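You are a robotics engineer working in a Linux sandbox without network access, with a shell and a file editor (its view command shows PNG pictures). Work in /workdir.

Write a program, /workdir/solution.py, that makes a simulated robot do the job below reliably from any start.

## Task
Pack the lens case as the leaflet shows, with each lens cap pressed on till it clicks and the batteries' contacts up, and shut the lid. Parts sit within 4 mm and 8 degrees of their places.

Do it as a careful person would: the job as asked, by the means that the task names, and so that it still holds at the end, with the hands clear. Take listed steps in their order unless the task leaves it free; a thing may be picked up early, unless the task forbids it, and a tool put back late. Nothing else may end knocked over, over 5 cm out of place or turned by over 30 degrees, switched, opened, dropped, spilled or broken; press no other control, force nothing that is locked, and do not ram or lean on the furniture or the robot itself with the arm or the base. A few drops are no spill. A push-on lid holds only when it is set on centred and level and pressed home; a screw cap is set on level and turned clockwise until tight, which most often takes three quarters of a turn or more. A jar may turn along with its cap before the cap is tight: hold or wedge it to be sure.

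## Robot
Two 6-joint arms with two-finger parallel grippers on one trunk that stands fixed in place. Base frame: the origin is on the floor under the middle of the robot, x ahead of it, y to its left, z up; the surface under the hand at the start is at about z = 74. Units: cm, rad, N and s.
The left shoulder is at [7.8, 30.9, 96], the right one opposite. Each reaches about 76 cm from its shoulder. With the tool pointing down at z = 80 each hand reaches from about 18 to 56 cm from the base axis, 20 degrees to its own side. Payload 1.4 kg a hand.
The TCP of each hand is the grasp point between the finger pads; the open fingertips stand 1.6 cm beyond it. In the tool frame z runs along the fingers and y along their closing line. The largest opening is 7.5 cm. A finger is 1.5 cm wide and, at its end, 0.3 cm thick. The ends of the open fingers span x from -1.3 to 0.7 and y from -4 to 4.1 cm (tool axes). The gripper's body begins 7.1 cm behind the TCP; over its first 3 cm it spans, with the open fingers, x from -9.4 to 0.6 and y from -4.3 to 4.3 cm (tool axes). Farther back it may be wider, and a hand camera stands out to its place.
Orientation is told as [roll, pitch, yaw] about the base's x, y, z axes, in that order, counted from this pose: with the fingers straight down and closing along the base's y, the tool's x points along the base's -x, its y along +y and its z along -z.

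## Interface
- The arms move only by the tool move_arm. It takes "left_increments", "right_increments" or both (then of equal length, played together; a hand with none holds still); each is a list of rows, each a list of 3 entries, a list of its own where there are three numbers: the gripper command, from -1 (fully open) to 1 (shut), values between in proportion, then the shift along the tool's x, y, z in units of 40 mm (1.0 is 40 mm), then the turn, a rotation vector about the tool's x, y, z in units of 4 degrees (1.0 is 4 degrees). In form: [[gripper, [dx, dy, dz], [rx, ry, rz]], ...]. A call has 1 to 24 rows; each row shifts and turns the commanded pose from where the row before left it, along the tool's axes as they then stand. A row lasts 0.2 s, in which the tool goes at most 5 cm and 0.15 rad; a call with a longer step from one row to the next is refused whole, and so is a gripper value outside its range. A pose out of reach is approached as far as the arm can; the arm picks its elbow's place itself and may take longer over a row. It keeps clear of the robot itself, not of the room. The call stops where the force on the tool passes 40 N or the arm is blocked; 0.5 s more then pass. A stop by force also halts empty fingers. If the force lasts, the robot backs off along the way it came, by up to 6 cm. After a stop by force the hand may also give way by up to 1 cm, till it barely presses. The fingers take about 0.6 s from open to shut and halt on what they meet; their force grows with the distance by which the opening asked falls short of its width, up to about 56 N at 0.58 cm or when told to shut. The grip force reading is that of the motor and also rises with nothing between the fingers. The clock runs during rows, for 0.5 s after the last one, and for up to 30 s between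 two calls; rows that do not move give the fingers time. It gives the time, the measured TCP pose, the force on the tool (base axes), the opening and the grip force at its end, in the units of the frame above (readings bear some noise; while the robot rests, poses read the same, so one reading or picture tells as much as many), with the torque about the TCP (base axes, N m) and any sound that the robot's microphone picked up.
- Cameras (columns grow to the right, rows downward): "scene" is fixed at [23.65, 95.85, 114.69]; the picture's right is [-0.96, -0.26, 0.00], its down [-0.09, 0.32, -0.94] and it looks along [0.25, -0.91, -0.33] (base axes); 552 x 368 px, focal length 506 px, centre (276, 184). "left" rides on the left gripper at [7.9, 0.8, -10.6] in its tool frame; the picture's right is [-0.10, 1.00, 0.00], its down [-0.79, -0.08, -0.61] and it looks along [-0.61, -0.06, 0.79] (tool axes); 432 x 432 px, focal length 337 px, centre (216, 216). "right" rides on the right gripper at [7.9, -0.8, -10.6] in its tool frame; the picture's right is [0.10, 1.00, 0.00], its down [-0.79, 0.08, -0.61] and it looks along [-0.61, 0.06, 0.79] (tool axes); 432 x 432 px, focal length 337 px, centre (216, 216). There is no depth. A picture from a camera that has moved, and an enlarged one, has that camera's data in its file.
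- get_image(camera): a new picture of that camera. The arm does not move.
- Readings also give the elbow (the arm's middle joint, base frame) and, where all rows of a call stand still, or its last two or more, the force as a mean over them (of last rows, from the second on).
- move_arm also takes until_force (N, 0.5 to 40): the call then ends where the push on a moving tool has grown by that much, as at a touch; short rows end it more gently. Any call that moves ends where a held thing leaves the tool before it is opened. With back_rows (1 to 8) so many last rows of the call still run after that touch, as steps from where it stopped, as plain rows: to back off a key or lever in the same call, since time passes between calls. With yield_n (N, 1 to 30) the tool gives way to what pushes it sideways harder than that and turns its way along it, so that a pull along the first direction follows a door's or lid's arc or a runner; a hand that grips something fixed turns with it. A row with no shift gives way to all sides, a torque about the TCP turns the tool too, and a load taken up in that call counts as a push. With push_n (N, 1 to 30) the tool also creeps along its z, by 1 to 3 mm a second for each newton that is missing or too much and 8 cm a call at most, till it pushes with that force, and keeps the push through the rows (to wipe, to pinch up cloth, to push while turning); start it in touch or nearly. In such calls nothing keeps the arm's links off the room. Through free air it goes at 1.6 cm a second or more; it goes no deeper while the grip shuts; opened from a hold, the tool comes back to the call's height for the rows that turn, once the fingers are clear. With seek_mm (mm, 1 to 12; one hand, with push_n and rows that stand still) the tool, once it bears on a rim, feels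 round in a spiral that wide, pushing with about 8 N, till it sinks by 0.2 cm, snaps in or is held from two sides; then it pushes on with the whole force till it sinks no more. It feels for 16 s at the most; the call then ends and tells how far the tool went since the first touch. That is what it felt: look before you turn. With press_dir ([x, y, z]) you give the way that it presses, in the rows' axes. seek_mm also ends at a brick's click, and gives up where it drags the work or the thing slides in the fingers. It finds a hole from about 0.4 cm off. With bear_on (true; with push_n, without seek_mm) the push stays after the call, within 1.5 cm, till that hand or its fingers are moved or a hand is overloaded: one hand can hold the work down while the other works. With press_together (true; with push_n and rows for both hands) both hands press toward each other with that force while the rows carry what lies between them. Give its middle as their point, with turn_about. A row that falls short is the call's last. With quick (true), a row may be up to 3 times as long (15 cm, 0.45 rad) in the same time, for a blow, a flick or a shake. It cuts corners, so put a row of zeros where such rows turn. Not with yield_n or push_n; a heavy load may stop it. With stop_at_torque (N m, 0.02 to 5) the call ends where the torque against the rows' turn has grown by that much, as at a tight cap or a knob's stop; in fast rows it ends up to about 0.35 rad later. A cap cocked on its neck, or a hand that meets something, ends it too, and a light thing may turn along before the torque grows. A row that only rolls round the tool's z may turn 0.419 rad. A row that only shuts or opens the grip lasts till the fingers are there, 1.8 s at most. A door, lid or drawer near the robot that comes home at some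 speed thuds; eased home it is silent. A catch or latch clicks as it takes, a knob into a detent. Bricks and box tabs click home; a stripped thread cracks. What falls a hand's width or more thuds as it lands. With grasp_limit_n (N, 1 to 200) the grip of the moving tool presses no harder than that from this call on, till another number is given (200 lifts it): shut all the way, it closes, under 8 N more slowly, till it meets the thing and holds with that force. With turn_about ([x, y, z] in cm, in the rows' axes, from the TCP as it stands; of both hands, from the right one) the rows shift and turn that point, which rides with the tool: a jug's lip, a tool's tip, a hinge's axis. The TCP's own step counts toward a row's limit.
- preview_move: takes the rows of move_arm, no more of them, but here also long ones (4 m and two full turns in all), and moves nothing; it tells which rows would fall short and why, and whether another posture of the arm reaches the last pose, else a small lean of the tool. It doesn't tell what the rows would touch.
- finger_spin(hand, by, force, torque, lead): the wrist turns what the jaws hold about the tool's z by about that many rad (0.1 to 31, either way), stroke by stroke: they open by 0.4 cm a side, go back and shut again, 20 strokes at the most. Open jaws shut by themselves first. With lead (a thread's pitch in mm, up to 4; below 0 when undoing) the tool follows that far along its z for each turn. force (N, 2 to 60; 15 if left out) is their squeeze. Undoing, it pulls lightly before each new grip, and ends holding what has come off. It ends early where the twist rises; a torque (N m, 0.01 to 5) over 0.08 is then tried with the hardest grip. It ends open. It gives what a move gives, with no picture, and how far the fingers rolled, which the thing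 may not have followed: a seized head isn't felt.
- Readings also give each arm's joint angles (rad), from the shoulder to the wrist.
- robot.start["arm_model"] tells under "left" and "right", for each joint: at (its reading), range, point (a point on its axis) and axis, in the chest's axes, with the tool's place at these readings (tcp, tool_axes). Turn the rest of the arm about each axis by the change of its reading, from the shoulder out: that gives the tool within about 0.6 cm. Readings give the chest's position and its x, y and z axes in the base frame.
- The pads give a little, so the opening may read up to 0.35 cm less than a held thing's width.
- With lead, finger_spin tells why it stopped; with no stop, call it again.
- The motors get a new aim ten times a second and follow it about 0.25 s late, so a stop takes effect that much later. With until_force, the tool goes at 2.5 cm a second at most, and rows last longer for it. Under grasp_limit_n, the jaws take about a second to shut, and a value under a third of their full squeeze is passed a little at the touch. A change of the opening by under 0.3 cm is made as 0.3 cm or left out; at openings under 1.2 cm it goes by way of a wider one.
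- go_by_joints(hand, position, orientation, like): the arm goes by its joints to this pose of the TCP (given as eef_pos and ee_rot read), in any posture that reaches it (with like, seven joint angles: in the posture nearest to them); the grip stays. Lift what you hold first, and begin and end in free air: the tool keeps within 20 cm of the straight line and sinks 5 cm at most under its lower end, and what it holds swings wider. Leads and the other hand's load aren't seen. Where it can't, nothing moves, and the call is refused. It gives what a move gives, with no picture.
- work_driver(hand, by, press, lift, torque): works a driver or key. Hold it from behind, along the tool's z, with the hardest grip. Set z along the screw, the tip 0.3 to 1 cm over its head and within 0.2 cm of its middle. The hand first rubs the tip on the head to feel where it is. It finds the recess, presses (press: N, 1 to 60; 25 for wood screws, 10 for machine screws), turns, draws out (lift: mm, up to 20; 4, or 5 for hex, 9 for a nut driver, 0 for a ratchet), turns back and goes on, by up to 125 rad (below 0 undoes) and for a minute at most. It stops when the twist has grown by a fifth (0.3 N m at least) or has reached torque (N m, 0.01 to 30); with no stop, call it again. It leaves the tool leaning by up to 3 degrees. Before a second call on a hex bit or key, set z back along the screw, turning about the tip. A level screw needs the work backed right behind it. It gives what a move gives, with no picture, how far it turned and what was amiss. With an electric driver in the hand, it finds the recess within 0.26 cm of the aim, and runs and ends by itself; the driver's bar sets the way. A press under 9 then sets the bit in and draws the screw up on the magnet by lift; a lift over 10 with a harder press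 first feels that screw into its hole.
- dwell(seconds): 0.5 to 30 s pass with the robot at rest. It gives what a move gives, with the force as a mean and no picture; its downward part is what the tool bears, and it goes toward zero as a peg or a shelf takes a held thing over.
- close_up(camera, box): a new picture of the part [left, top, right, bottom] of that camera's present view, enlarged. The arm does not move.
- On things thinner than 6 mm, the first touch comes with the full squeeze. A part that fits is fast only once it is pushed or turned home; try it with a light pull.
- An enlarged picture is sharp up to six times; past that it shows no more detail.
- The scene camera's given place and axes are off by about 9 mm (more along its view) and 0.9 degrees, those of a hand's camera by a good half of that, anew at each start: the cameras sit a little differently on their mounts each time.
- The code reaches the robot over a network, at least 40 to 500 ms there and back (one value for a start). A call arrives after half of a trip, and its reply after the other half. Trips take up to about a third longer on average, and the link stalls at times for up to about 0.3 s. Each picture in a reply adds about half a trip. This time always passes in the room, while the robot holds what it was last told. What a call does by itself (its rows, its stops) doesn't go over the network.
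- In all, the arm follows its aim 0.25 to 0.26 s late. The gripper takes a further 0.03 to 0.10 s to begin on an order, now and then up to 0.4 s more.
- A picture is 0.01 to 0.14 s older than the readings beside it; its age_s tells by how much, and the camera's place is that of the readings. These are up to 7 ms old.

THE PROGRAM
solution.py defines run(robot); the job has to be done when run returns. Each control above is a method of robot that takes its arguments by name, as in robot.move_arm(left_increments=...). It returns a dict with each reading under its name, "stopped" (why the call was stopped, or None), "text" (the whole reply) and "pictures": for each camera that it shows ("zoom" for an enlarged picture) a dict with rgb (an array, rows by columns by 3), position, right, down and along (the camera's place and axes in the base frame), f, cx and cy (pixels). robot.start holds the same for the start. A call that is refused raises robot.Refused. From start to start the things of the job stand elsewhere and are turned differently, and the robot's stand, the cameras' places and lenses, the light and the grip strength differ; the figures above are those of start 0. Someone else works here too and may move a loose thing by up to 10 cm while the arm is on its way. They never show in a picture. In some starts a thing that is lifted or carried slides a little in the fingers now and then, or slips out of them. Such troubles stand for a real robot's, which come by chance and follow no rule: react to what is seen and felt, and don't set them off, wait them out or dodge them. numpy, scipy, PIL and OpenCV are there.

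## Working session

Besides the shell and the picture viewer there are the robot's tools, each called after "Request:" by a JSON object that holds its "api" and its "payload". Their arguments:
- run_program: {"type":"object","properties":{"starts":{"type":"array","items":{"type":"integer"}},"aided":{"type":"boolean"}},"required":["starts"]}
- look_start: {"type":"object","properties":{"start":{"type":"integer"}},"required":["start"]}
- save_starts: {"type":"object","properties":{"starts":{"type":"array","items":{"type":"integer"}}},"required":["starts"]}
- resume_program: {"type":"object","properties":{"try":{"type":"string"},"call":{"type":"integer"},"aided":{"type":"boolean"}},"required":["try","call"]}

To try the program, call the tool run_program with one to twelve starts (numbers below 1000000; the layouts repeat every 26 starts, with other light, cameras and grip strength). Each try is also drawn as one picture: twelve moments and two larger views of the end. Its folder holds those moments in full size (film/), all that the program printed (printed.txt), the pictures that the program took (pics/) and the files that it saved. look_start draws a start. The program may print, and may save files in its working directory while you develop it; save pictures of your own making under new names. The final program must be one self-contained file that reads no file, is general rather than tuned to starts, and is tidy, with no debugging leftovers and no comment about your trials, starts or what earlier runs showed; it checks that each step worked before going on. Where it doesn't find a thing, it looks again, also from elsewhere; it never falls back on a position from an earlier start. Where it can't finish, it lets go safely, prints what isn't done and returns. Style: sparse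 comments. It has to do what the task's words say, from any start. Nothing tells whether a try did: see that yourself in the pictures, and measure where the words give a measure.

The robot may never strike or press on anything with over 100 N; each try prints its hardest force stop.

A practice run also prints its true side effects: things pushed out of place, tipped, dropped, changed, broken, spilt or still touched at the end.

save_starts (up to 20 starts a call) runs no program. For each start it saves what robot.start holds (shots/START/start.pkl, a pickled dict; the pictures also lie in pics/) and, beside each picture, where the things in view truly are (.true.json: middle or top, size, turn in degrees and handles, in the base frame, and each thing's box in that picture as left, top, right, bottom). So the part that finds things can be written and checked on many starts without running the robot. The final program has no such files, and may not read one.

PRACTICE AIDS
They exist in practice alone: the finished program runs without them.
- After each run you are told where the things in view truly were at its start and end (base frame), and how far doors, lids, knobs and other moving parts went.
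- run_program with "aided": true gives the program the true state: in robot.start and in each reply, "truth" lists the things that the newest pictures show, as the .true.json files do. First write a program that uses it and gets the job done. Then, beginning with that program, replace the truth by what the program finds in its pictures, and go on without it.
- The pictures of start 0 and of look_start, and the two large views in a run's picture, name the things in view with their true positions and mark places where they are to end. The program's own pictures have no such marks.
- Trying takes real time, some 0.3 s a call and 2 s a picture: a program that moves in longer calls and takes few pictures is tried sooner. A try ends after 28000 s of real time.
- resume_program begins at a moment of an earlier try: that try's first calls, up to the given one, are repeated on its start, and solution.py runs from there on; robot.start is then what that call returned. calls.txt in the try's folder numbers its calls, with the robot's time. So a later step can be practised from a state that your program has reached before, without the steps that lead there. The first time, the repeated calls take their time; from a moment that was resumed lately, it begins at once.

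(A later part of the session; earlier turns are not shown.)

```bash
cd /workdir; ls; ls runs | grep 064; for d in runs/064_*; do echo == $d; grep "lid_angle\|lid \|!!" $d/log.txt | head -20; done
```

```text
dev
pics
runs
shots
solution.py
src
start0
view
064_start104
064_start11
064_start18
064_start19
064_start35
064_start40
064_start6
064_start7
== runs/064_start104
[77 156s] MOVE lid right 60 0.8 [ 13.   -17.6    1.57   0.     0.    -0.6    0.58  -1.57]
[80 163s]   lid_angle 107.9 s0.97 n34 swing shown 60
[87 177s]   lid_angle 61.7 s0.60 n57 see_lid shown 104
[87 177s]   lid True 61.7 [61.6]
[87 177s] MOVE lid right 108 0.8 [ 13.   -17.6    1.57   0.     0.    -0.6    0.58  -1.57]
[90 180s]   lid_angle 61.7 s0.79 n52 swing shown 102
[97 197s]   lid_angle 108.2 s0.85 n52 see_lid shown 55
[97 197s]   lid True 108.0 [108.0]
[97 197s] MOVE lid right 0 1.1 [ 15.5  -15.     3.14  -0.3   -0.3   -0.2    0.58   1.57]
[100 203s]   lid_angle None s0.86 n25 swing shown 207
[116 249s]   lid_angle -0.3 s0.90 n95 see_lid shown 0
[116 249s]   lid True 0.0 [-0.0]
[118 255s] !! The case is packed and shut.
== runs/064_start11
[76 161s] MOVE lid right 60 0.7 [ 15.5  -15.     3.14  -0.3   -0.3   -0.2    0.45  -1.57]
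[80 173s]   lid_angle None s0.73 n16 swing shown 0
[92 201s]   lid_angle 62.9 s0.92 n44 see_lid shown 214
[92 201s]   lid True 62.9 [62.6]
[92 201s] MOVE lid right 108 0.7 [ 15.5  -15.     3.14  -0.3   -0.3   -0.2    0.45  -1.57]
[95 206s]   lid_angle None s0.07 n6 swing shown 110
[107 238s]   lid_angle 107.6 s0.98 n43 see_lid shown 141
[107 238s]   lid True 108.0 [108.0]
[107 238s] MOVE lid left 0 1.3 [ 13.   -17.6    1.57  -0.6    0.3   -0.6    0.58   1.57]
[111 250s]   lid_angle None s0.76 n22 swing shown 0
[125 287s]   lid_angle -1.4 s0.69 n75 see_lid shown 0
[125 287s]   lid True 0.0 [-0.0]
[127 294s] !! The case is packed and shut.
== runs/064_start18
[67 102s] MOVE lid right 60 0.8 [ 13.   -17.6    1.57   0.3    0.3    0.2    0.58  -1.57]
[70 138s]   lid_angle 108.0 s0.87 n47 swing shown 130
[77 152s]   lid_angle None s0.69 n18 see_lid shown 94
[79 156s]   lid_angle 60.2 s0.60 n62 see_lid shown 75
[79 156s]   lid True 60.2 [61.2]
[79 156s] MOVE lid right 108 0.8 [ 13.   -17.6    1.57   0.3    0.3    0.2    0.58  -1.57]
[82 161s]   lid_angle 60.6 s0.61 n49 swing shown 118
[89 176s]   lid_angle None s0.29 n19 see_lid shown 34
[91 178s]   lid_angle 108.2 s0.93 n66 see_lid shown 48
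[91 178s]   lid True 108.0 [108.0]
[91 178s] MOVE lid right 0 1.4 [  5.   -17.6    1.57   0.3    0.9    0.     0.58  -1.57]
[94 183s]   lid_angle 107.5 s0.86 n56 swing shown 161
[102 206s]   lid_angle -2.3 s0.56 n59 see_lid shown 0
[102 206s]   lid True 0.0 [-0.0]
[104 212s] !! The case is packed and shut.
== runs/064_start19
[73 143s] MOVE lid right 60 0.8 [ 13.   -17.6    1.57   0.     0.    -0.6    0.58  -1.57]
[76 148s]   lid_angle 108.5 s1.00 n32 swing shown 68
[83 164s]   lid_angle 63.1 s0.76 n75 see_lid shown 4
[83 164s]   lid True 63.1 [62.3]
[83 164s] MOVE lid right 108 0.8 [ 13.   -17.6    1.57   0.     0.    -0.6    0.58  -1.57]
[86 169s]   lid_angle 62.0 s0.72 n46 swing shown 99
[94 184s]   lid_angle 107.8 s0.90 n35 see_lid shown 218
[94 184s]   lid True 108.0 [108.0]
[94 184s] MOVE lid right 0 1.3 [ 15.5  -15.     3.14  -0.6    0.    -0.2    0.58   1.57]
[98 197s]   lid_angle None s1.00 n23 swing shown 208
[111 227s]   lid_angle 0.0 s0.95 n95 see_lid shown 0
[111 227s]   lid True 0.0 [-0.0]
[113 231s] !! The case is packed and shut.
== runs/064_start35
[135 290s] MOVE lid right 60 0.7 [  9.   -17.6    1.57   0.3    0.3    0.2    0.58  -1.57]
[138 297s]   lid_angle None s0.65 n22 swing shown 91
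[150 324s]   lid_angle 61.0 s0.64 n42 see_lid shown 73
[150 324s]   lid True 61.0 [60.2]
[150 324s] MOVE lid right 108 0.7 [  9.   -17.6    1.57   0.3    0.3    0.2    0.58  -1.57]
[153 329s]   lid_angle 60.0 s0.86 n82 swing shown 100
[160 344s]   lid_angle 108.3 s0.86 n85 see_lid shown 58
[160 344s]   lid True 108.0 [108.0]
[160 344s] MOVE lid right 0 1.1 [  9.   -17.6    1.57   0.3    0.6    0.     0.58  -1.57]
[163 349s]   lid_angle 107.7 s0.80 n53 swing shown 163
[170 369s] !! the right hand met something
[173 375s]   lid_angle -1.5 s0.75 n76 see_lid shown 0
[173 375s]   lid True 0.0 [-0.0]
[175 380s] !! The case is packed and shut.
== runs/064_start40
[70 134s] MOVE lid left 60 0.7 [ -9.   -17.6    1.57  -0.3    0.    -0.2    0.58   1.57]
[74 142s]   lid_angle 106.5 s0.86 n60 swing shown 135
[83 162s]   lid_angle 61.9 s0.82 n92 see_lid shown 116
[83 162s]   lid True 61.9 [62.2]
[83 162s] MOVE lid left 108 0.7 [ -9.   -17.6    1.57  -0.3    0.    -0.2    0.58   1.57]
[87 170s]   lid_angle 62.3 s0.76 n31 swing shown 171
[94 182s]   lid_angle 107.6 s1.00 n44 see_lid shown 179
[94 182s]   lid True 108.0 [108.0]
[94 182s] MOVE lid left 0 0.9 [  5.   -17.6    1.57  -0.6   -0.3   -0.2    0.58   1.57]
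[97 187s]   lid_angle 106.6 s1.00 n45 swing shown 37
[106 209s]   lid_angle -1.1 s0.81 n88 see_lid shown 0
[106 209s]   lid True 0.0 [-0.0]
[108 215s] !! The case is packed and shut.
== runs/064_start6
[79 180s] MOVE lid right 60 1.1 [ 15.5  -15.     3.14  -0.6   -0.3   -0.4    0.45  -1.57]
[82 188s]   lid_angle None s0.25 n5 swing shown 70
[95 223s]   lid_angle 62.0 s0.59 n58 see_lid shown 3
[95 223s]   lid True 62.0 [61.5]
[95 223s] MOVE lid right 108 1.1 [ 15.5  -15.     3.14  -0.6   -0.3   -0.4    0.45  -1.57]
[98 230s]   lid_angle None s0.00 n0 swing shown 158
[112 264s]   lid_angle 107.5 s0.92 n57 see_lid shown 117
[112 264s]   lid True 108.0 [108.0]
[112 264s] MOVE lid right 0 1.6 [ 13.   -17.6    1.57   0.6    0.    -0.6    0.58  -1.57]
[115 270s]   lid_angle 107.2 s0.74 n35 swing shown 59
[124 294s]   lid_angle -0.5 s0.67 n64 see_lid shown 0
[124 294s]   lid True 0.0 [-0.0]
[126 300s] !! The case is packed and shut.
== runs/064_start7
[78 174s] MOVE lid left 60 0.8 [-15.5  -15.     0.     0.3    0.3   -0.2    0.45   1.57]
[81 180s]   lid_angle None s0.90 n18 swing shown 0
[93 209s]   lid_angle 62.2 s0.88 n60 see_lid shown 78
[93 209s]   lid True 62.2 [62.2]
[93 209s] MOVE lid left 108 0.8 [-15.5  -15.     0.     0.3    0.3   -0.2    0.45   1.57]
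[96 215s]   lid_angle None s1.00 n20 swing shown 59
[108 250s]   lid_angle 107.1 s0.98 n44 see_lid shown 189
[108 250s]   lid True 108.0 [108.0]
[108 250s] MOVE lid right 0 1.3 [ 15.5  -15.     3.14  -0.6   -0.3   -0.4    0.45   1.57]
[113 262s]   lid_angle None s1.00 n22 swing shown 109
[127 300s]   lid_angle -0.4 s0.61 n68 see_lid shown 0
[127 300s]   lid True 0.0 [-0.0]
[129 304s] !! The case is packed and shut.
```

```bash
cd /workdir; diff -r /tmp/src_062 src; wc -l src/*
```

```text
diff -r /tmp/src_062/d_world.py src/d_world.py
82c82,83
<         self.leaflet, self.table, self.case_known, self.lid, self.empty = None, None, False, LID_OPEN, []
---
>         self.leaflet, self.table, self.case_known, self.empty = None, None, False, []
>         self.lid, self.lid_seen = LID_OPEN, True
148a150,156
> 
>     def lid_angle(self, view):
>         """How far the lid is open, or None if the picture doesn't show it on the case."""
>         poses = lid_frame(self.case, np.radians(np.arange(-3, 112, 0.7)))
>         fit = Fit(view, LID_EDGES, inv(view.pose) @ poses[match(view, LID_EDGES, poses, 0.35).argmax()],
>                   (0.6, 0.4, 0.2, 0.1), doubt(0.3, 0.3, 0.2, 0.04, 0.004, 0.012))
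>         return -to_twist(inv(self.case) @ fit.world)[3] if fit.support > 0.5 and fit.count > 30 else None
diff -r /tmp/src_062/g_look.py src/g_look.py
92a93,100
>         view = self.view(arm).without([arm.held.solid(arm.tool @ arm.hold)] if arm.held else [])
>         case = self.world.see_case(view)
>         if case is None and self.world.shown(view) >= 30:
>             self.recheck_case(arm)
>         return self.world.case if case is None else case
> 
>     def recheck_case(self, arm):
>         """Looks at the case from farther off, and comes back if it has not been moved."""
94,99c102,128
<         view = self.view(arm).without([arm.held.solid(tool @ arm.hold)] if arm.held else [])
<         case = world.see_case(view)
<         if case is None and world.shown(view) >= 30:
<             world.adrift = 10.0
<             arm.back_off(4)
<             clear = arm.q
---
>         world.adrift = 10.0
>         arm.back_off(4)
>         clear = arm.q
>         self.find_case()
>         if norm(apply(world.case - before, CASE_EDGES.place)).max() > 1:
>             raise Trouble('the case has been moved')
>         self.use(arm)
>         arm.travel(clear)
>         arm.go(tool)
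> 
>     def see_lid(self, arm):
>         world = self.world
>         self.use(arm)
>         points = apply(lid_frame(world.case, world.lid), oblong(0, -HINGE, 2, 31, 17.4, 3)[0])
>         for distance in (34, 42):
>             for view in self.view_of(arm, points, ('case', 'lid', *world.parts), distance):
>                 angle = world.lid_angle(view)
>                 if angle is not None:
>                     world.lid = 0.0 if angle < 3 * DEG else LID_OPEN if angle > LID_OPEN - 4 * DEG else angle
>                     return True
>         return False
> 
>     def check_lid(self, arm):
>         """A lid that doesn't show may have been moved with its case, and doesn't count as shut."""
>         world = self.world
>         if not self.see_lid(arm):
>             world.lid, world.adrift = world.lid or LID_OPEN, 10.0
101,106c130,131
<             if norm(apply(world.case - before, CASE_EDGES.place)).max() > 1:
<                 raise Trouble('the case has been moved')
<             self.use(arm)
<             arm.travel(clear)
<             arm.go(tool)
<         return world.case if case is None else case
---
>             self.see_lid(arm)
>         world.lid_seen, self.must_search = True, bool(world.missing())
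diff -r /tmp/src_062/i_hands.py src/i_hands.py
105c105,106
<         arm.travel(arm.joints(target(rise(part))))
---
>         ups = [up for up in np.linspace(depth + 1, rise(part), 6) if slack(arm.joints(target(up))) > 0]
>         arm.travel(arm.joints(target(max(ups, default=depth + 1))))
241a243,245
>         seen = world.lid_angle(self.view(arm))
>         if seen is None or abs(seen - world.lid) > 3 * DEG:
>             self.recheck_case(arm)
246c250
<         world.lid = goal
---
>         world.lid, world.lid_seen = goal, False
254,255c258
<         self.see_lid(arm)
<         self.must_search = bool(world.missing())
---
>         self.check_lid(arm)
258,270d260
< 
<     def see_lid(self, arm):
<         world, angles = self.world, np.radians(np.arange(-3, 112, 0.7))
<         points = apply(lid_frame(world.case, world.lid), oblong(0, -HINGE, 2, 31, 17.4, 3)[0])
<         for distance in (34, 42):
<             for view in self.view_of(arm, points, ('case', 'lid', *world.parts), distance):
<                 scores = match(view, LID_EDGES, lid_frame(world.case, angles), 0.35)
<                 fit = Fit(view, LID_EDGES, inv(view.pose) @ lid_frame(world.case, angles[scores.argmax()]),
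<                           (0.6, 0.4, 0.2, 0.1), doubt(0.3, 0.3, 0.2, 0.04, 0.004, 0.012))
<                 if fit.support > 0.5 and fit.count > 30:
<                     angle = -to_twist(inv(world.case) @ fit.world)[3]
<                     world.lid = 0.0 if angle < 3 * DEG else LID_OPEN if angle > LID_OPEN - 4 * DEG else angle
<                     return
diff -r /tmp/src_062/j_job.py src/j_job.py
266a267,269
>                 self.take_stock()
>                 if not self.undone():
>                     return
272c275
<             if patience < 0 or not self.world.loose() and self.world.lid == 0:
---
>             if patience < 0:
275c278,279
<     def step(self):
---
>     def take_stock(self):
>         """Gets the hands clear after a setback, and looks again at whatever is in doubt."""
280c284,286
<         if world.adrift:
---
>         if not world.lid_seen:
>             self.check_lid(min(self.arms, key=lambda arm: arm.parked))
>         if world.adrift and world.lid > LID_AJAR / 2:
283a290,292
> 
>     def step(self):
>         world = self.world
338c347,348
<         return [f'pack the {part.name}' for part in self.world.loose()] + ['shut the lid'] * bool(self.world.lid)
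---
>         shut = self.world.lid == 0 and self.world.lid_seen
>         return [f'pack the {part.name}' for part in self.world.loose()] + ['shut the lid'] * (not shut)
   164 src/a_geo.py
   227 src/b_edges.py
   302 src/c_models.py
   461 src/d_world.py
    35 src/e_body.py
   291 src/f_arm.py
   257 src/g_look.py
   220 src/h_plan.py
   276 src/i_hands.py
   359 src/j_job.py
  2592 total
```

```bash
cd /workdir; cat src/i_hands.py
```

```text
# Taking things and putting them down.

class Hands(Lookout):
    def pick(self, carry):
        world, arm, part, grip = self.world, carry.arm, carry.part, carry.grip
        self.use(arm)
        across, expected = breadth(part, grip), part.pose
        arm.set_width(min(across + 1.7, 7.5), grasp_limit_n=SQUEEZE[part.kind])
        tool = expected @ grip
        arm.travel(arm.joints(hover(tool, hover_height(tool))))
        pose, seen = self.inspect(arm, part, 1.2 + 0.4 * min(part.failures, 2)), part if part.slot is None else world.rack
        # What was found in the same place again may merely show badly from here.
        if pose is None and part.failures > 1 and not part.tumbled and seen.last_pose is not None:
            pose = expected if norm((seen.pose - seen.last_pose)[:2, 3]) < 1 else None
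        if pose is None:
            world.empty += [(expected @ part.middle)[:2, 3]] * part.tumbled
            self.lose(seen)
        if norm(pose[:2, 3] - expected[:2, 3]) > 1:
            raise Trouble(f'the {part.name} has moved')
        tool = pose @ grip
        above = hover(tool, part.solid(pose).corners()[:, 2].max() - tool[2, 3] + 1.6 if part.tumbled else BITE[part.kind] + 0.6)
        arm.go(above)
        arm.settle(above, 0.25, 0.4)
        arm.go(tool, 0.6)
        for higher in (0, 0.25, 0.5):
            arm.settle(shift(z=higher) @ tool, 0.15, 0.12)
            arm.set_width(0, 6)
            misfit = arm.width - across + 0.1
            if abs(misfit) < (0.8 if part.tumbled and across > 2 else 0.35):
                break
            arm.set_width(min(across + 1.7, 7.5), 3)
            if misfit < 0.4 - across:
                world.empty.append((pose @ part.middle)[:2, 3])
            # Only a lens that was taken by its wider ring is worth another try, a little higher.
            if part.kind != 'lens' or not 0 < misfit < 1 or higher > 0.4:
                self.lose(part)
        # The closing fingers centre the part and square it up.
        arm.hold = arm.first_hold = from_twist(to_twist(inv(arm.tool) @ tool) * [1, 0, 1, 0, 1, 0]) @ inv(grip)
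        arm.held, arm.held_width, arm.heard, part.slot = part, arm.width, '', None
        arm.go(shift(z=2.5 + part.tumbled) @ arm.tool, 0.5)
        self.check_hold(arm)

    def mislay(self, thing, tumbled=False):
        self.world.move(thing, None)
        thing.seat, thing.slot, thing.tumbled = None, None, tumbled or thing.tumbled
        self.must_search, self.peeked = True, False

    def lose(self, thing, tumbled=False):
        self.mislay(thing, tumbled)
        raise Trouble(f'the {thing.name} is not where it was thought to be')

    def check_hold(self, arm, view=None):
        """Finds how the part sits in the fingers; it may have slid or swung about the pads."""
        part = arm.held
        model = part.any_side(48, ANY) if part.tumbled else part.close
        view = view or self.view(arm, part.solid(arm.tool @ arm.hold).corners(0.6))
        x, z, pitch = grid(span(0.66, 0.06), span(1.2, 0.06) - 0.24, span(24 * DEG, 1.5 * DEG))
        holds = shift(x, 0, z + 1.1) @ turn(1, pitch) @ shift(z=-1.1) @ arm.first_hold
        unlikely = 0.09 * np.log1p((x * x + z * z) / 0.16 + (pitch / 0.06) ** 2)
        hold = holds[np.argmax(match(view, model, view.tool @ holds, 0.06) - unlikely)]
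        fit = Fit(view, model, inv(arm.mount) @ hold, (0.14, 0.08, 0.05), outer_doubt(hold, 0.05, 0.06, 0.05, 0.015, 0.01, 0.015))
        if fit.support > 0.6:
            arm.hold = arm.mount @ fit.pose
        part.pose = arm.tool @ arm.hold

    def tool_for(self, arm, pose, planned):
        """The tool's pose that puts the held part at pose, turned as near to the planned one as the part allows."""
        tool = pose @ inv(arm.hold)
        error = wrap(yaw_of(planned @ turn(2, np.pi / 2)) - yaw_of(tool @ turn(2, np.pi / 2)))
        place = shift(*pose[:3, 3])
        return place @ turn(2, error - wrap(error, arm.held.period) if arm.held.period else error) @ inv(place) @ tool

    def sight(self, arm, seat):
        """The held part's place as the hand's camera has it from here."""
        world, part, case = self.world, arm.held, self.sight_case(arm)
        part.pose = arm.tool @ arm.hold
        if part.kind != 'cap':
            self.check_hold(arm)
            return case @ seat
        lens = world.part('lens', part.colour)
        lens.pose = case @ lens.seat
        view = self.view(arm, np.vstack([part.solid().corners(0.4), DEPTH * EZ + lens.solid().corners(0.3)[:20]]))
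        self.check_hold(arm, view)
        view = view.without([part.solid()])
        fit = Fit(view, world.unhidden(view, lens.model, lens.pose, (lens, part)) or lens.model, inv(view.pose) @ lens.pose,
                  (0.35, 0.2, 0.1, 0.06), doubt(0.15, 0.15, 0.04, 0.003, 0.003, 0.001))
        return (fit.world @ inv(lens.seat) if fit.support > 0.5 else case) @ seat

    def insert(self, carry):
        world, arm, part = self.world, carry.arm, carry.part
        depth = CAP_DEPTH if part.kind == 'cap' else DEPTH
        goal = world.case @ carry.seat

        def target(up):
            tool = self.tool_for(arm, goal, carry.pose @ carry.grip)
            if slack(arm.joints(tool)) < -0.1 or lean_of(inv(carry.pose @ carry.grip) @ tool) > 12 * DEG:
                raise Trouble(f'the {part.name} has swung in the fingers')
            return shift(z=up) @ tool

        def height():
            return (inv(goal) @ arm.tool @ arm.hold)[2, 3]

        ups = [up for up in np.linspace(depth + 1, rise(part), 6) if slack(arm.joints(target(up))) > 0]
        arm.travel(arm.joints(target(max(ups, default=depth + 1))))
        goal = self.sight(arm, carry.seat)
        for nudge in (0, 0, -0.2, 0.2, 0):
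            arm.go(target(depth + 1))
            arm.settle(target(depth + 1), 0.2, 0.3)
            goal = shift(*nudge * unit(arm.tool[:3, 0] * [1, 1, 0])) @ self.sight(arm, carry.seat)
            arm.go(target(depth + 0.45), 0.3)
            arm.settle(target(depth + 0.45), 0.1, 0.2)
            if (self.press_on if part.kind == 'cap' else self.slide_in)(arm, target, height):
                arm.line(shift(z=-0.2) @ arm.tool, 0.6)
                self.let_go(arm, 1.0)
                part.seat = carry.seat
                arm.go(shift(z=4) @ arm.tool)
                return part.kind == 'cap' or self.check_seat(arm, part)
            reached = height()
            arm.line(arm.tool, 0.6)
            arm.go(shift(z=depth + 1.2 - height()) @ arm.tool, 0.5)
            if not -0.5 < reached < depth + 0.9:
                break
            self.check_hold(arm)
        world.adrift = 1.5
        raise Trouble(f'the {part.name} does not go in')

    def check_seat(self, arm, part):
        view = self.view(arm, part.solid(self.world.case @ part.seat).corners(1.0))
        if not (self.world.seated(view, part, part.seat) or any(self.seat_verdicts(part, part.seat))):
            self.lose(part, tumbled=True)

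    def slide_in(self, arm, target, height):
        """Lowers the part into its pocket; one that catches on the rim is led back to the middle and wiggled."""
        arm.line(target(DEPTH - 1.8), 0.25)
        aside = np.zeros(3)
        for radius in (0, 0, 0.3, 0.55):
            if height() > DEPTH - 0.7:
                aside = np.clip(aside + (target(0) - arm.tool)[:3, 3] * [1, 1, 0], -1, 1)
                arm.push(shift(*aside) @ target(height()), -5 * EZ, 0.3)
            if height() > DEPTH - 0.7 and radius:
                arm.play([shift(*step) @ arm.aim for step in circle(0, 0, 0, radius, 8)[0]] + [arm.aim])
        if height() < DEPTH - 0.7:
            arm.line(target(-0.7), 0.3)
        if 0.4 <= height() < DEPTH - 0.7:
            arm.push(target(0), -7 * EZ)
        return height() < 0.5

    def press_on(self, arm, target, height):
        """Presses straight down till the cap clicks; one that stays on the lens's rim is felt round it first."""
        arm.line(target(CAP_DEPTH - 0.5), 0.2)
        arm.push(target(height()), -5 * EZ)
        if height() > CAP_DEPTH - 0.35:
            arm.play([], 3, push_n=12, seek_mm=4, press_dir=(-arm.tool[2, :3]).tolist())
            arm.reset_command()
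        for force in (11, 17, 24):
            if 'snap' not in arm.heard and -0.5 < height() < CAP_DEPTH - 0.35:
                arm.push(target(height()), -force * EZ)
        return 'snap' in arm.heard

    def let_go(self, arm, room):
        arm.held.pose, arm.held = arm.tool @ arm.hold, None
        arm.set_width(min(arm.held_width + room, 7.5), 2)
        arm.take_up()

    def set_down(self, carry):
        arm, part = carry.arm, carry.part

        def target(up):
            return shift(z=up) @ self.tool_for(arm, carry.pose, carry.pose @ carry.grip)

        arm.travel(arm.joints(target(2.5)))
        self.check_hold(arm)
        arm.go(target(0.6), 0.6)
        arm.settle(target(0.6), 0.4, 0.25)
        arm.line(target(-0.7), 0.25)
        arm.line(shift(z=-0.15) @ arm.tool, 0.4)
        rest = target(0) @ arm.hold
        self.let_go(arm, 1.8)
        self.world.lay(part, shift(*(part.pose - rest)[:2, 3]) @ rest)
        arm.go(hover(arm.tool, hover_height(arm.tool)), 0.7)
        if self.inspect(arm, part) is None:
            self.lose(part, tumbled=True)

    def carry(self, carry):
        self.pick(carry)
        (self.set_down if carry.seat is None else self.insert)(carry)

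    def drag(self, drag):
        world, arm = self.world, drag.arm
        self.use(arm)
        arm.set_width(0, 3)
        # The drag ends early where no one pose of the hand would serve all the way.
        costs = np.maximum.accumulate([pin_strain(arm, world, case, drag.pocket) for case in (world.case, *drag.poses[::2])])
        last = np.isfinite(costs).any((1, 2, 3)).sum() - 1
        if last < 2:
            raise Trouble('the fingers cannot get at the pocket')
        drag = drag._replace(length=2 * last - 1, poses=drag.poses[:2 * last - 1])
        choice = np.unravel_index(np.argmin(costs[0] + costs[last]), costs[0].shape)

        def pin(way):
            return pin_poses(arm, (world.case @ np.r_[drag.pocket, 0, 1])[:2] + way * drag.way)[choice]

        def gone():
            return (arm.tool @ shift(z=1.6) - pin(0) @ shift(z=1.6))[:2, 3] @ drag.way

        arm.travel(arm.joints(hover(pin(0), PIN_DEPTH + 5)))
        for height in (2.5, 0.6):
            self.sight_case(arm)
            arm.go(hover(pin(0), PIN_DEPTH + height), 0.7)
        arm.settle(hover(pin(0), PIN_DEPTH + 0.6), 0.25, 0.3)
        arm.line(hover(pin(0), -0.3), 0.4)
        short = arm.tool[2, 3] - pin(0)[2, 3]
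        if short > PIN_DEPTH - 0.6:
            raise Trouble('the fingers do not go into the pocket')
        end, force = drag.length + (1.5 if drag.pocket[1] > 0 else 0.7), 0.0
        for _ in range(30):
            before = gone()
            if before > end - 0.4 or force > 26 or arm.tool[2, 3] > pin(before)[2, 3] + max(short + 0.5, 1.2):
                break
            # Fingers that lean against the way would ride out of the pocket unless they bear down.
            arm.push(pin(min(before + 1.5, end)), force * np.r_[drag.way, min(drag.way @ arm.tool[:2, 2] + 0.2, 0)], 0.7)
            force = max(force + 3 * (min(1.3, end - before) - gone() + before), 0)
        share = int(np.clip(gone() - end + drag.length - 0.5, 0, len(drag.poses) - 1))
        arm.line(shift(*-0.5 * drag.way) @ arm.tool, 0.7)
        arm.take_up()
        start, world.adrift = world.case, 1.5
        world.calibration.put_case(drag.poses[share], 1.5)
        arm.go(hover(arm.tool, PIN_DEPTH + 1), 0.7)
        arm.back_off(4)
        self.find_case()
        if norm((world.case - start) @ np.r_[drag.pocket, 0, 1]) < 0.8:
            raise Trouble('the case does not slide')

    def swing(self, swing):
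        world, (_, arm, way, goal) = self.world, swing
        self.use(arm)
        arm.set_width(7.5, 3)
        angles = lid_angles(way, world.lid, goal - LID_PLAY * (goal == LID_AJAR), 1.3, int(abs(goal - world.lid) / 0.05) + 2)
        tools = lid_path(world.case, way, angles)
        arm.travel(arm.joints(tools[0] @ shift(z=-5)))
        seen = world.lid_angle(self.view(arm))
        if seen is None or abs(seen - world.lid) > 3 * DEG:
            self.recheck_case(arm)
        for back in (2.5, 0):
            arm.go(tools[0] @ shift(z=-back), 0.7)
            arm.settle(tools[0] @ shift(z=-back), 0.3, 0.3)
        arm.play(fk(arm.side, arm.joints(tools)))
        world.lid, world.lid_seen = goal, False
        if goal:
            arm.go(lid_path(world.case, way, np.array([goal]))[0], 0.5)
            arm.go(arm.tool @ shift(z=-5), 0.7)
        else:
            out = -(world.case @ turn(2, way[2]))[:3, 0]
            arm.line(shift(*2.4 * out - 0.3 * EZ) @ tools[-1], 0.2)
            arm.go(shift(*1.2 * out + 6 * EZ) @ arm.tool)
        self.check_lid(arm)
        if abs(world.lid - goal) > (15 * DEG if goal else 0):
            raise Trouble('the lid has not followed the hand')

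    def put_back(self, arm):
        """Puts the held part on the table, however it sits in the fingers; upright if that can be done."""
        self.use(arm)
        part, grip, solids = arm.held, inv(arm.hold), self.world.solids((arm.held,)) + STAND
        side = max(sides(part), key=lambda side: side[:3, 1] @ grip[:3, 1])
        poses = rests(part, side, free_spots(self.world, part, solids, 3000)[0]).reshape(-1, 4, 4)
        hand = hand_balls(arm.width)
        lift = np.maximum(TABLE + 0.2 - (apply(poses @ grip, hand[:, :3])[..., 2] - hand[:, 3]).min(1), 0)
        cost = pick_strain(arm, part, shift(z=lift) @ poses, solids, grip) + 4 * lift + 8 * (lean_of(poses) > 0.1)
        cost += norm(poses[:, :3, 3] - arm.tool[:3, 3]) / 15
        if not np.isfinite(cost).any():
            raise Trouble(f'there is nowhere to put the {part.name}')
        self.set_down(Carry(cost.min(), arm, part, grip, poses[cost.argmin()], None))
        if part.kind == 'cap':
            self.mislay(part, tumbled=True)
```

```bash
cd /workdir; cat src/j_job.py
```

```text
# Deciding what to do next.

LIMIT = {'take': 5.5, 'lens': 4.5, 'cap': 4.5, 'filter': 4.5, 'battery': 4.5, 'lid': 4.0}
Need = namedtuple('Need', 'part strain limit')


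def least_strain(picks, places):
    return min(table.min() for table in picks.values()) + min(table.min() for _, _, table in places)


class Planner(Hands):
    def __init__(self, robot):
        super().__init__(robot)
        self.hopeful, self.bad_pockets = True, []

    def around(self, part, case=None, skip=(), lid=None):
        """The solids to stay clear of while handling a part; a cap is to touch its lens, and foam may be grazed."""
        case = shift(z=-0.3 * part.tumbled) @ (self.world.case if case is None else case)
        return self.world.solids((*skip, *self.world.mates(part)), case, lid) + STAND

    def picks(self, part, pose, solids):
        table = sides(part)[:, None] @ turning_grips(part) if part.tumbled else grips(part)
        return {arm: pick_strain(arm, part, pose, solids, table) for arm in self.arms}

    def places(self, part, case, solids):
        return [(arm, seat, place_strain(arm, part, case @ seat, solids))
                for arm in self.arms for seat in self.world.free_seats(part)]

    def direct(self, part, picks, places, case):
        return cheapest(best_carry(arm, part, picks[arm], table, case @ seat, seat) for arm, seat, table in places)

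    def righting(self, part, avoid=()):
        """The first of the carries, each with a turn about the closing line, that stand a tumbled part up."""
        solids, picks = self.world.solids((part,)) + STAND, self.picks(part, part.pose, self.around(part))
        spots, frames, table = free_spots(self.world, part, solids + list(avoid), 800)[0][:45], sides(part), turning_grips(part)
        spots, widths = np.stack([spots, spots @ turn(2, np.pi)]), np.round(breadth(part, frames), 1)
        options, lever = [Carry(np.inf, None, part, None, None, None)], norm((table @ shift(z=1.1) - part.middle)[:, :3, 3])
        for width in np.unique(widths) if spots.size else ():
            side = frames[widths == width][0]
            costs = np.array([pick_strain(arm, part, rests(part, side, spots)[..., None, :, :], solids, side @ table)
                              for arm in self.arms])
            to_go = np.where(np.arange(4) % (2 if part.kind == 'filter' else 4), np.inf, np.zeros(costs.shape[1:-1]))
            for _ in range(3):
                holding = (costs + to_go[..., None]).min((1, 2, 3), keepdims=True)
                resting = 4 + (costs + holding).min((0, 4))
                # A part lying one way round is the same as one lying the other way on the reversed spot.
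                to_go = np.minimum(to_go, np.minimum(resting, resting[::-1, :, [0, 3, 2, 1]]))
            for arm, onward in zip(self.arms, costs + to_go[..., None]):
                total = np.where((widths == width)[:, None], picks[arm] + onward.min((0, 1, 2)) + 0.4 * lever, np.inf)
                k, g = np.unravel_index((total + part.failures * RANDOM.random(total.shape)).argmin(), total.shape)
                pose = rests(part, frames[k], spots).reshape(-1, 4, 4)[onward[..., g].argmin()]
                options.append(Carry(total[k, g], arm, part, frames[k] @ table[g], pose, None))
        return cheapest(options)

    def aside(self, part, case, avoid=()):
        """To the best spot on the table from which to take the part to its seat once the case is at this pose."""
        if part.tumbled:
            return self.righting(part, avoid)
        picks = self.picks(part, part.pose, self.around(part))
        places = self.places(part, case, self.around(part, case, self.world.loose(), LID_OPEN))
        solids = self.world.solids((part,)) + STAND + case_solids(case)
        options = [Carry(np.inf, None, part, None, None, None)]
        for spot, room in list(zip(*free_spots(self.world, part, solids + list(avoid), 800)))[:50]:
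            there = self.picks(part, spot, solids)
            first = cheapest(best_carry(arm, part, picks[arm], there[arm], spot) for arm in picks)
            second = min(self.direct(part, there, places, case).cost, 10)
            options.append(first._replace(cost=first.cost + second + 4 / room + norm(spot[:3, 3] - part.pose[:3, 3]) / 80))
        return cheapest(options)

    def next_carry(self, part):
        """Straight to its seat, or first to a spot where the same or the other hand can take it better."""
        if part.tumbled:
            return self.righting(part)
        solids, case = self.around(part), self.world.case
        picks, places = self.picks(part, part.pose, solids), self.places(part, case, solids)
        direct = self.direct(part, picks, places, case)
        if direct.cost <= least_strain(picks, places) + {'cap': 1.5, 'filter': 10}.get(part.kind, 3):
            return direct
        relay = self.aside(part, case)
        return direct if direct.cost < relay.cost else relay

    def unblock(self, parts):
        """The carry that takes away a neighbour which keeps the hands from one of these parts."""
        case = self.world.case
        standing = [p for p in self.world.loose() if p.slot is None and p.pose is not None]

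        def strain(part, others):
            return least_strain(self.picks(part, part.pose, self.around(part, skip=others)),
                                self.places(part, case, self.around(part, skip=others, lid=LID_OPEN)))

        for part in parts:
            near = sorted(set(standing) - {part}, key=lambda p: norm(p.pose[:2, 3] - part.pose[:2, 3]))[:4]
            for others in [[p] for p in near] + [near]:
                if strain(part, others) < strain(part, ()) - 0.5:
                    keep_out = [Solid(part.pose, (-9, 9), (-9, 9), (0, 6), 9)]
                    carry = cheapest(self.aside(other, case, keep_out) for other in others)
                    if np.isfinite(carry.cost):
                        return carry
        return None

    def taking(self, part, *lids):
        """The need to reach a part with the lid at one of these angles. The limit allows for a far part's own strain."""
        def strain_at(case):
            return min(table.min() for lid in lids
                       for table in self.picks(part, part.pose, self.around(part, case, self.world.loose(), lid)).values())
        return Need(part, strain_at, max(LIMIT['take'], strain_at(shift(x=500)) + 1.5))

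    def placing(self, part, seat):
        earlier = [p for p in self.world.loose() if KINDS.index(p.kind) <= KINDS.index(part.kind)]

        def strain_at(case):
            solids = self.around(part, case, self.world.loose(), LID_OPEN)
            solids += [p.solid(case @ s) for p in earlier for s in p.seats() if norm(s[:2, 3] - seat[:2, 3]) > 1]
            return min(place_strain(arm, part, case @ seat, solids).min() for arm in self.arms)
        return Need(part, strain_at, LIMIT[part.kind])

    def shutting(self):
        def strain_at(case):
            return min(plan_lid(arm, self.world, case, LID_OPEN, 0.0, self.world.loose()).cost for arm in self.arms)
        return Need(None, strain_at, LIMIT['lid'])

    def swing_to(self, goal):
        swing = cheapest(plan_lid(arm, self.world, self.world.case, self.world.lid, goal) for arm in self.arms)
        return swing if np.isfinite(swing.cost) else None

    def pull_options(self, case, pockets, discs, least):
        """Every drag from this pose by an arm that reaches a pocket, with the discs that it comes too near."""
        ways = circle(0, 0, 0, 1, 16)[0][:, :2]
        corners = case_solids(shift())[0].corners()
        front = min(apply(self.world.case, corners)[:, 0].min() - 0.5, self.world.table[0, 0] + 0.5)
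        for pocket in pockets:
            cost, arm = cheapest((pin_strain(arm, self.world, case, pocket, self.world.loose()).min(), arm) for arm in self.arms)
            if cost < 5:
                poses = trail(case, pocket, ways, 11)
                near = np.logical_or.accumulate(clearance(poses, discs) < least, 1)
                on_table = apply(poses, corners)[..., 0].min(-1) > front
                for k, length in zip(*grid(range(len(ways)), (3, 5, 7, 9, 11))):
                    if on_table[k, length - 1]:
                        yield (Drag(arm, pocket, ways[k], length, poses[k, :length]), near[k, length - 1],
                               cost + 6 * self.bad_pockets.count(tuple(pocket)))

    def plan_drags(self, needs, spare):
        """The cheapest drags after which all needs are met, and the parts to take out of their way first.
        spare holds the needs to reach those parts that can be taken at present."""
        world, movable = self.world, {need.part for need in spare}
        things = [t for t in world.loose() + [world.rack] if t.pose is not None]
        owners = np.array([t for t in things for _ in outline(t)] + [None] * len(world.leaflet_outline()))
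        discs = np.vstack([outline(t) for t in things] + [world.leaflet_outline()])
        least = np.minimum(clearance(world.case, discs) - 0.2, 1.5)
        pockets = {tuple(seat[:2, 3]) for p in world.loose('lens') + world.loose('battery') for seat in world.free_seats(p)}
        heap, order, tried, expanded = [(0.0, 0, (), frozenset(), False)], itertools.count(1), set(), set()

        def cell(case, size):
            return tuple(np.round(np.r_[case[:2, 3], 18 * yaw_of(case)] / size))

        def holds(need, drag):
            return all(need.strain(case) < need.limit - 0.7 for case in drag.poses[:-3:-1])

        def pinned(drag):
            return pin_strain(drag.arm, world, drag.poses[-1], drag.pocket, world.loose()).min() < 5

        while heap and len(tried) < 2500:
            cost, _, drags, in_way, done = heapq.heappop(heap)
            if done:
                return drags, in_way
            case = drags[-1].poses[-1] if drags else world.case
            if drags and cell(case, 2) not in tried:
                unmet = next((need for need in needs if not holds(need, drags[-1])), None)
                if unmet:
                    needs = [unmet] + [need for need in needs if need is not unmet]
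                elif pinned(drags[-1]):
                    buried = {need.part for need in spare if not holds(need, drags[-1])} - in_way
                    heapq.heappush(heap, (cost + 3 * len(buried), next(order), drags, in_way | buried, True))
                else:
                    continue
                tried.add(cell(case, 2))
            if len(drags) < 4 and cell(case, 4) not in expanded and (not drags or pinned(drags[-1])):
                expanded.add(cell(case, 4))
                for drag, near, effort in self.pull_options(case, map(np.array, sorted(pockets)), discs, least):
                    met = frozenset(owners[near]) - in_way
                    if met <= movable and cell(drag.poses[-1], 2) not in tried:
                        extra = 2.5 + drag.length / 6 + effort / 2 + 3 * len(met)
                        heapq.heappush(heap, (cost + extra, next(order), drags + (drag,), in_way | met, False))
        return None

    def next_move(self):
        """The case is slid till all is in reach, parts behind the lid are fetched with it half lowered, then all is packed."""
        world, case, loose = self.world, self.world.case, self.world.loose()
        if not loose:
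            return self.swing_to(0.0)
        known = [p for p in loose if p.pose is not None]
        for carry in (self.righting(p, case_solids(case)) for p in known if p.tumbled):
            if np.isfinite(carry.cost):
                return carry
        spare = [need for need in (self.taking(p, LID_OPEN) for p in known) if need.strain(case) <= need.limit]
        shut_in = [p for p in known if p not in [need.part for need in spare]]
        lowered = world.lid if world.lid < 1.4 else LID_AJAR + LID_PLAY
        behind = [n.part for n in (self.taking(p, lowered) for p in shut_in)
                  if n.part.slot is None and n.strain(case) <= n.limit and n.part.failures < 6]
        if world.lid < LID_OPEN:
            carry = cheapest([Carry(np.inf, *[None] * 5)] + [self.aside(p, case, case_solids(case)) for p in behind])
            carry = carry if np.isfinite(carry.cost) else self.unblock(behind)
            if carry:
                return carry
            for part in shut_in:
                part.failures += 3
            return self.swing_to(LID_OPEN)
        due = world.due()
        needs = [self.taking(p, LID_OPEN, LID_AJAR + LID_PLAY) if p.slot is None else self.taking(p, LID_OPEN)
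                 for p in shut_in + [need.part for need in spare if need.part.slot is not None]]
        needs = [need for need in needs if np.isfinite(need.limit)] + [self.shutting()]
        needs += [self.placing(p, seat) for p in {p.name: p for p in loose}.values() for seat in world.free_seats(p)]
        spare = [need for need in spare if need.part.slot is None]
        unmet = [need for need in needs if need.strain(case) > need.limit]
        if len(known) < len(loose) and not self.peeked and self.swing_to(LID_AJAR):
            self.peeked = True
            return self.swing_to(LID_AJAR)
        plan = unmet and self.hopeful and self.plan_drags(unmet + [n for n in needs if n not in unmet], spare)
        self.hopeful = self.hopeful and plan is not None
        if plan:
            return self.clear_way(*plan, due)
        carries = [self.next_carry(p) for p in due if p.pose is not None and p not in behind]
        carry = min(carries, key=lambda carry: carry.cost + 2 * carry.part.failures, default=None)
        if behind and self.swing_to(LID_AJAR):
            self.hopeful = True
            return self.swing_to(LID_AJAR)
        if carry and np.isfinite(carry.cost):
            return carry
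        for need in unmet:
            plan = need.part in due and self.plan_drags([need], spare)
            if plan:
                return self.clear_way(*plan, due)
        if not carries:
            self.must_search = True
            raise Trouble(f'the {due[0].name} was not found')
        return self.unblock([carry.part for carry in carries])

    def clear_way(self, drags, in_way, due):
        """Packs or sets aside one of the parts in the case's way; with none left, the first drag."""
        if not in_way:
            return drags[0]
        swept = [s for drag in drags for case in drag.poses[::2] for s in case_solids(case)]
        options = []
        for part in in_way:
            carry = self.next_carry(part) if part in due else None
            if not (carry and carry.seat is not None and carry.cost < 6
                    and all(norm(carry.seat[:2, 3] - drag.pocket) > 1 for drag in drags) and part.kind != 'battery'):
                carry = self.aside(part, drags[-1].poses[-1], swept)
            options.append(carry)
        carry = cheapest(options)
        return carry if np.isfinite(carry.cost) else self.unblock(list(in_way))


class Packer(Planner):
    def __init__(self, robot):
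        super().__init__(robot)
        self.move, self.troubled = None, False
        self.setbacks = Trouble, robot.Refused, ValueError, np.linalg.LinAlgError

    def pack(self):
        self.survey()
        patience = 25
        for _ in range(100):
            try:
                self.take_stock()
                if not self.undone():
                    return
                self.step()
            except self.setbacks as trouble:
                print(trouble)
                self.note_failure()
                patience -= 4 if self.move is None else 1
            if patience < 0:
                return

    def take_stock(self):
        """Gets the hands clear after a setback, and looks again at whatever is in doubt."""
        world, self.move = self.world, None
        for arm in self.arms if self.troubled else ():
            self.recover(arm)
        self.troubled = False
        if not world.lid_seen:
            self.check_lid(min(self.arms, key=lambda arm: arm.parked))
        if world.adrift and world.lid > LID_AJAR / 2:
            self.find_case()
        if self.must_search:
            self.search_missing()

    def step(self):
        world = self.world
        self.move = self.next_move()
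        if self.move is None:
            # What can't be reached may have been wrongly seen.
            for part in world.loose():
                if part.pose is not None and part.slot is None and (part.tumbled or part in world.due()):
                    world.empty.append((part.pose @ part.middle)[:2, 3])
                    self.mislay(part)
            self.hopeful = True
            raise Trouble('the next step is out of reach')
        {Carry: self.carry, Drag: self.drag, Swing: self.swing}[type(self.move)](self.move)

    def note_failure(self):
        self.troubled = True
        if isinstance(self.move, Carry):
            self.move.part.failures += 1
        if isinstance(self.move, Drag):
            self.bad_pockets.append(tuple(self.move.pocket))
        if isinstance(self.move, (Drag, Swing)):
            self.world.adrift = 10.0

    def recover(self, arm):
        """Takes back any push, gets the hand clear, and stands a part that it still holds on the table."""
        if arm.parked and arm.held is None:
            return
        if arm.held is not None and arm.held.kind == 'cap' and 'snap' in arm.heard:
            arm.held.seat = arm.held.seats()[0]
            self.let_go(arm, 1.0)
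        if arm.dropped:
            arm.held.pose = arm.tool @ arm.hold
            self.mislay(arm.held, tumbled=True)
            arm.held = None
        arm.line(arm.tool, 0.6)
        for most in (3, 9):
            arm.back_off(min(TABLE + 12 - arm.tool[2, 3], most))
        if arm.held is not None:
            with suppress(Trouble):
                if self.world.adrift:
                    self.find_case()
            self.check_hold(arm)
            self.put_back(arm)

    def withdraw(self, arm):
        """Parks the arm. A part for which no place is found is lowered onto what is below it."""
        with suppress(*self.setbacks):
            if self.troubled:
                self.recover(arm)
        with suppress(*self.setbacks):
            if arm.held is not None:
                arm.line(shift(z=TABLE - arm.held.lowest(arm.tool @ arm.hold)) @ arm.tool, 0.4, until_force=8)
                self.let_go(arm, 2.0)
                arm.back_off(8)
            arm.travel(arm.park)

    def undone(self):
        shut = self.world.lid == 0 and self.world.lid_seen
        return [f'pack the {part.name}' for part in self.world.loose()] + ['shut the lid'] * (not shut)


def run(robot):
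    packer = Packer(robot)
    try:
        packer.pack()
    except packer.setbacks as trouble:
        print(trouble)
    for arm in sorted(packer.arms, key=lambda arm: arm.parked):
        packer.withdraw(arm)
    print('Not done: ' + ', '.join(packer.undone()) if packer.undone() else 'The case is packed and shut.')
```

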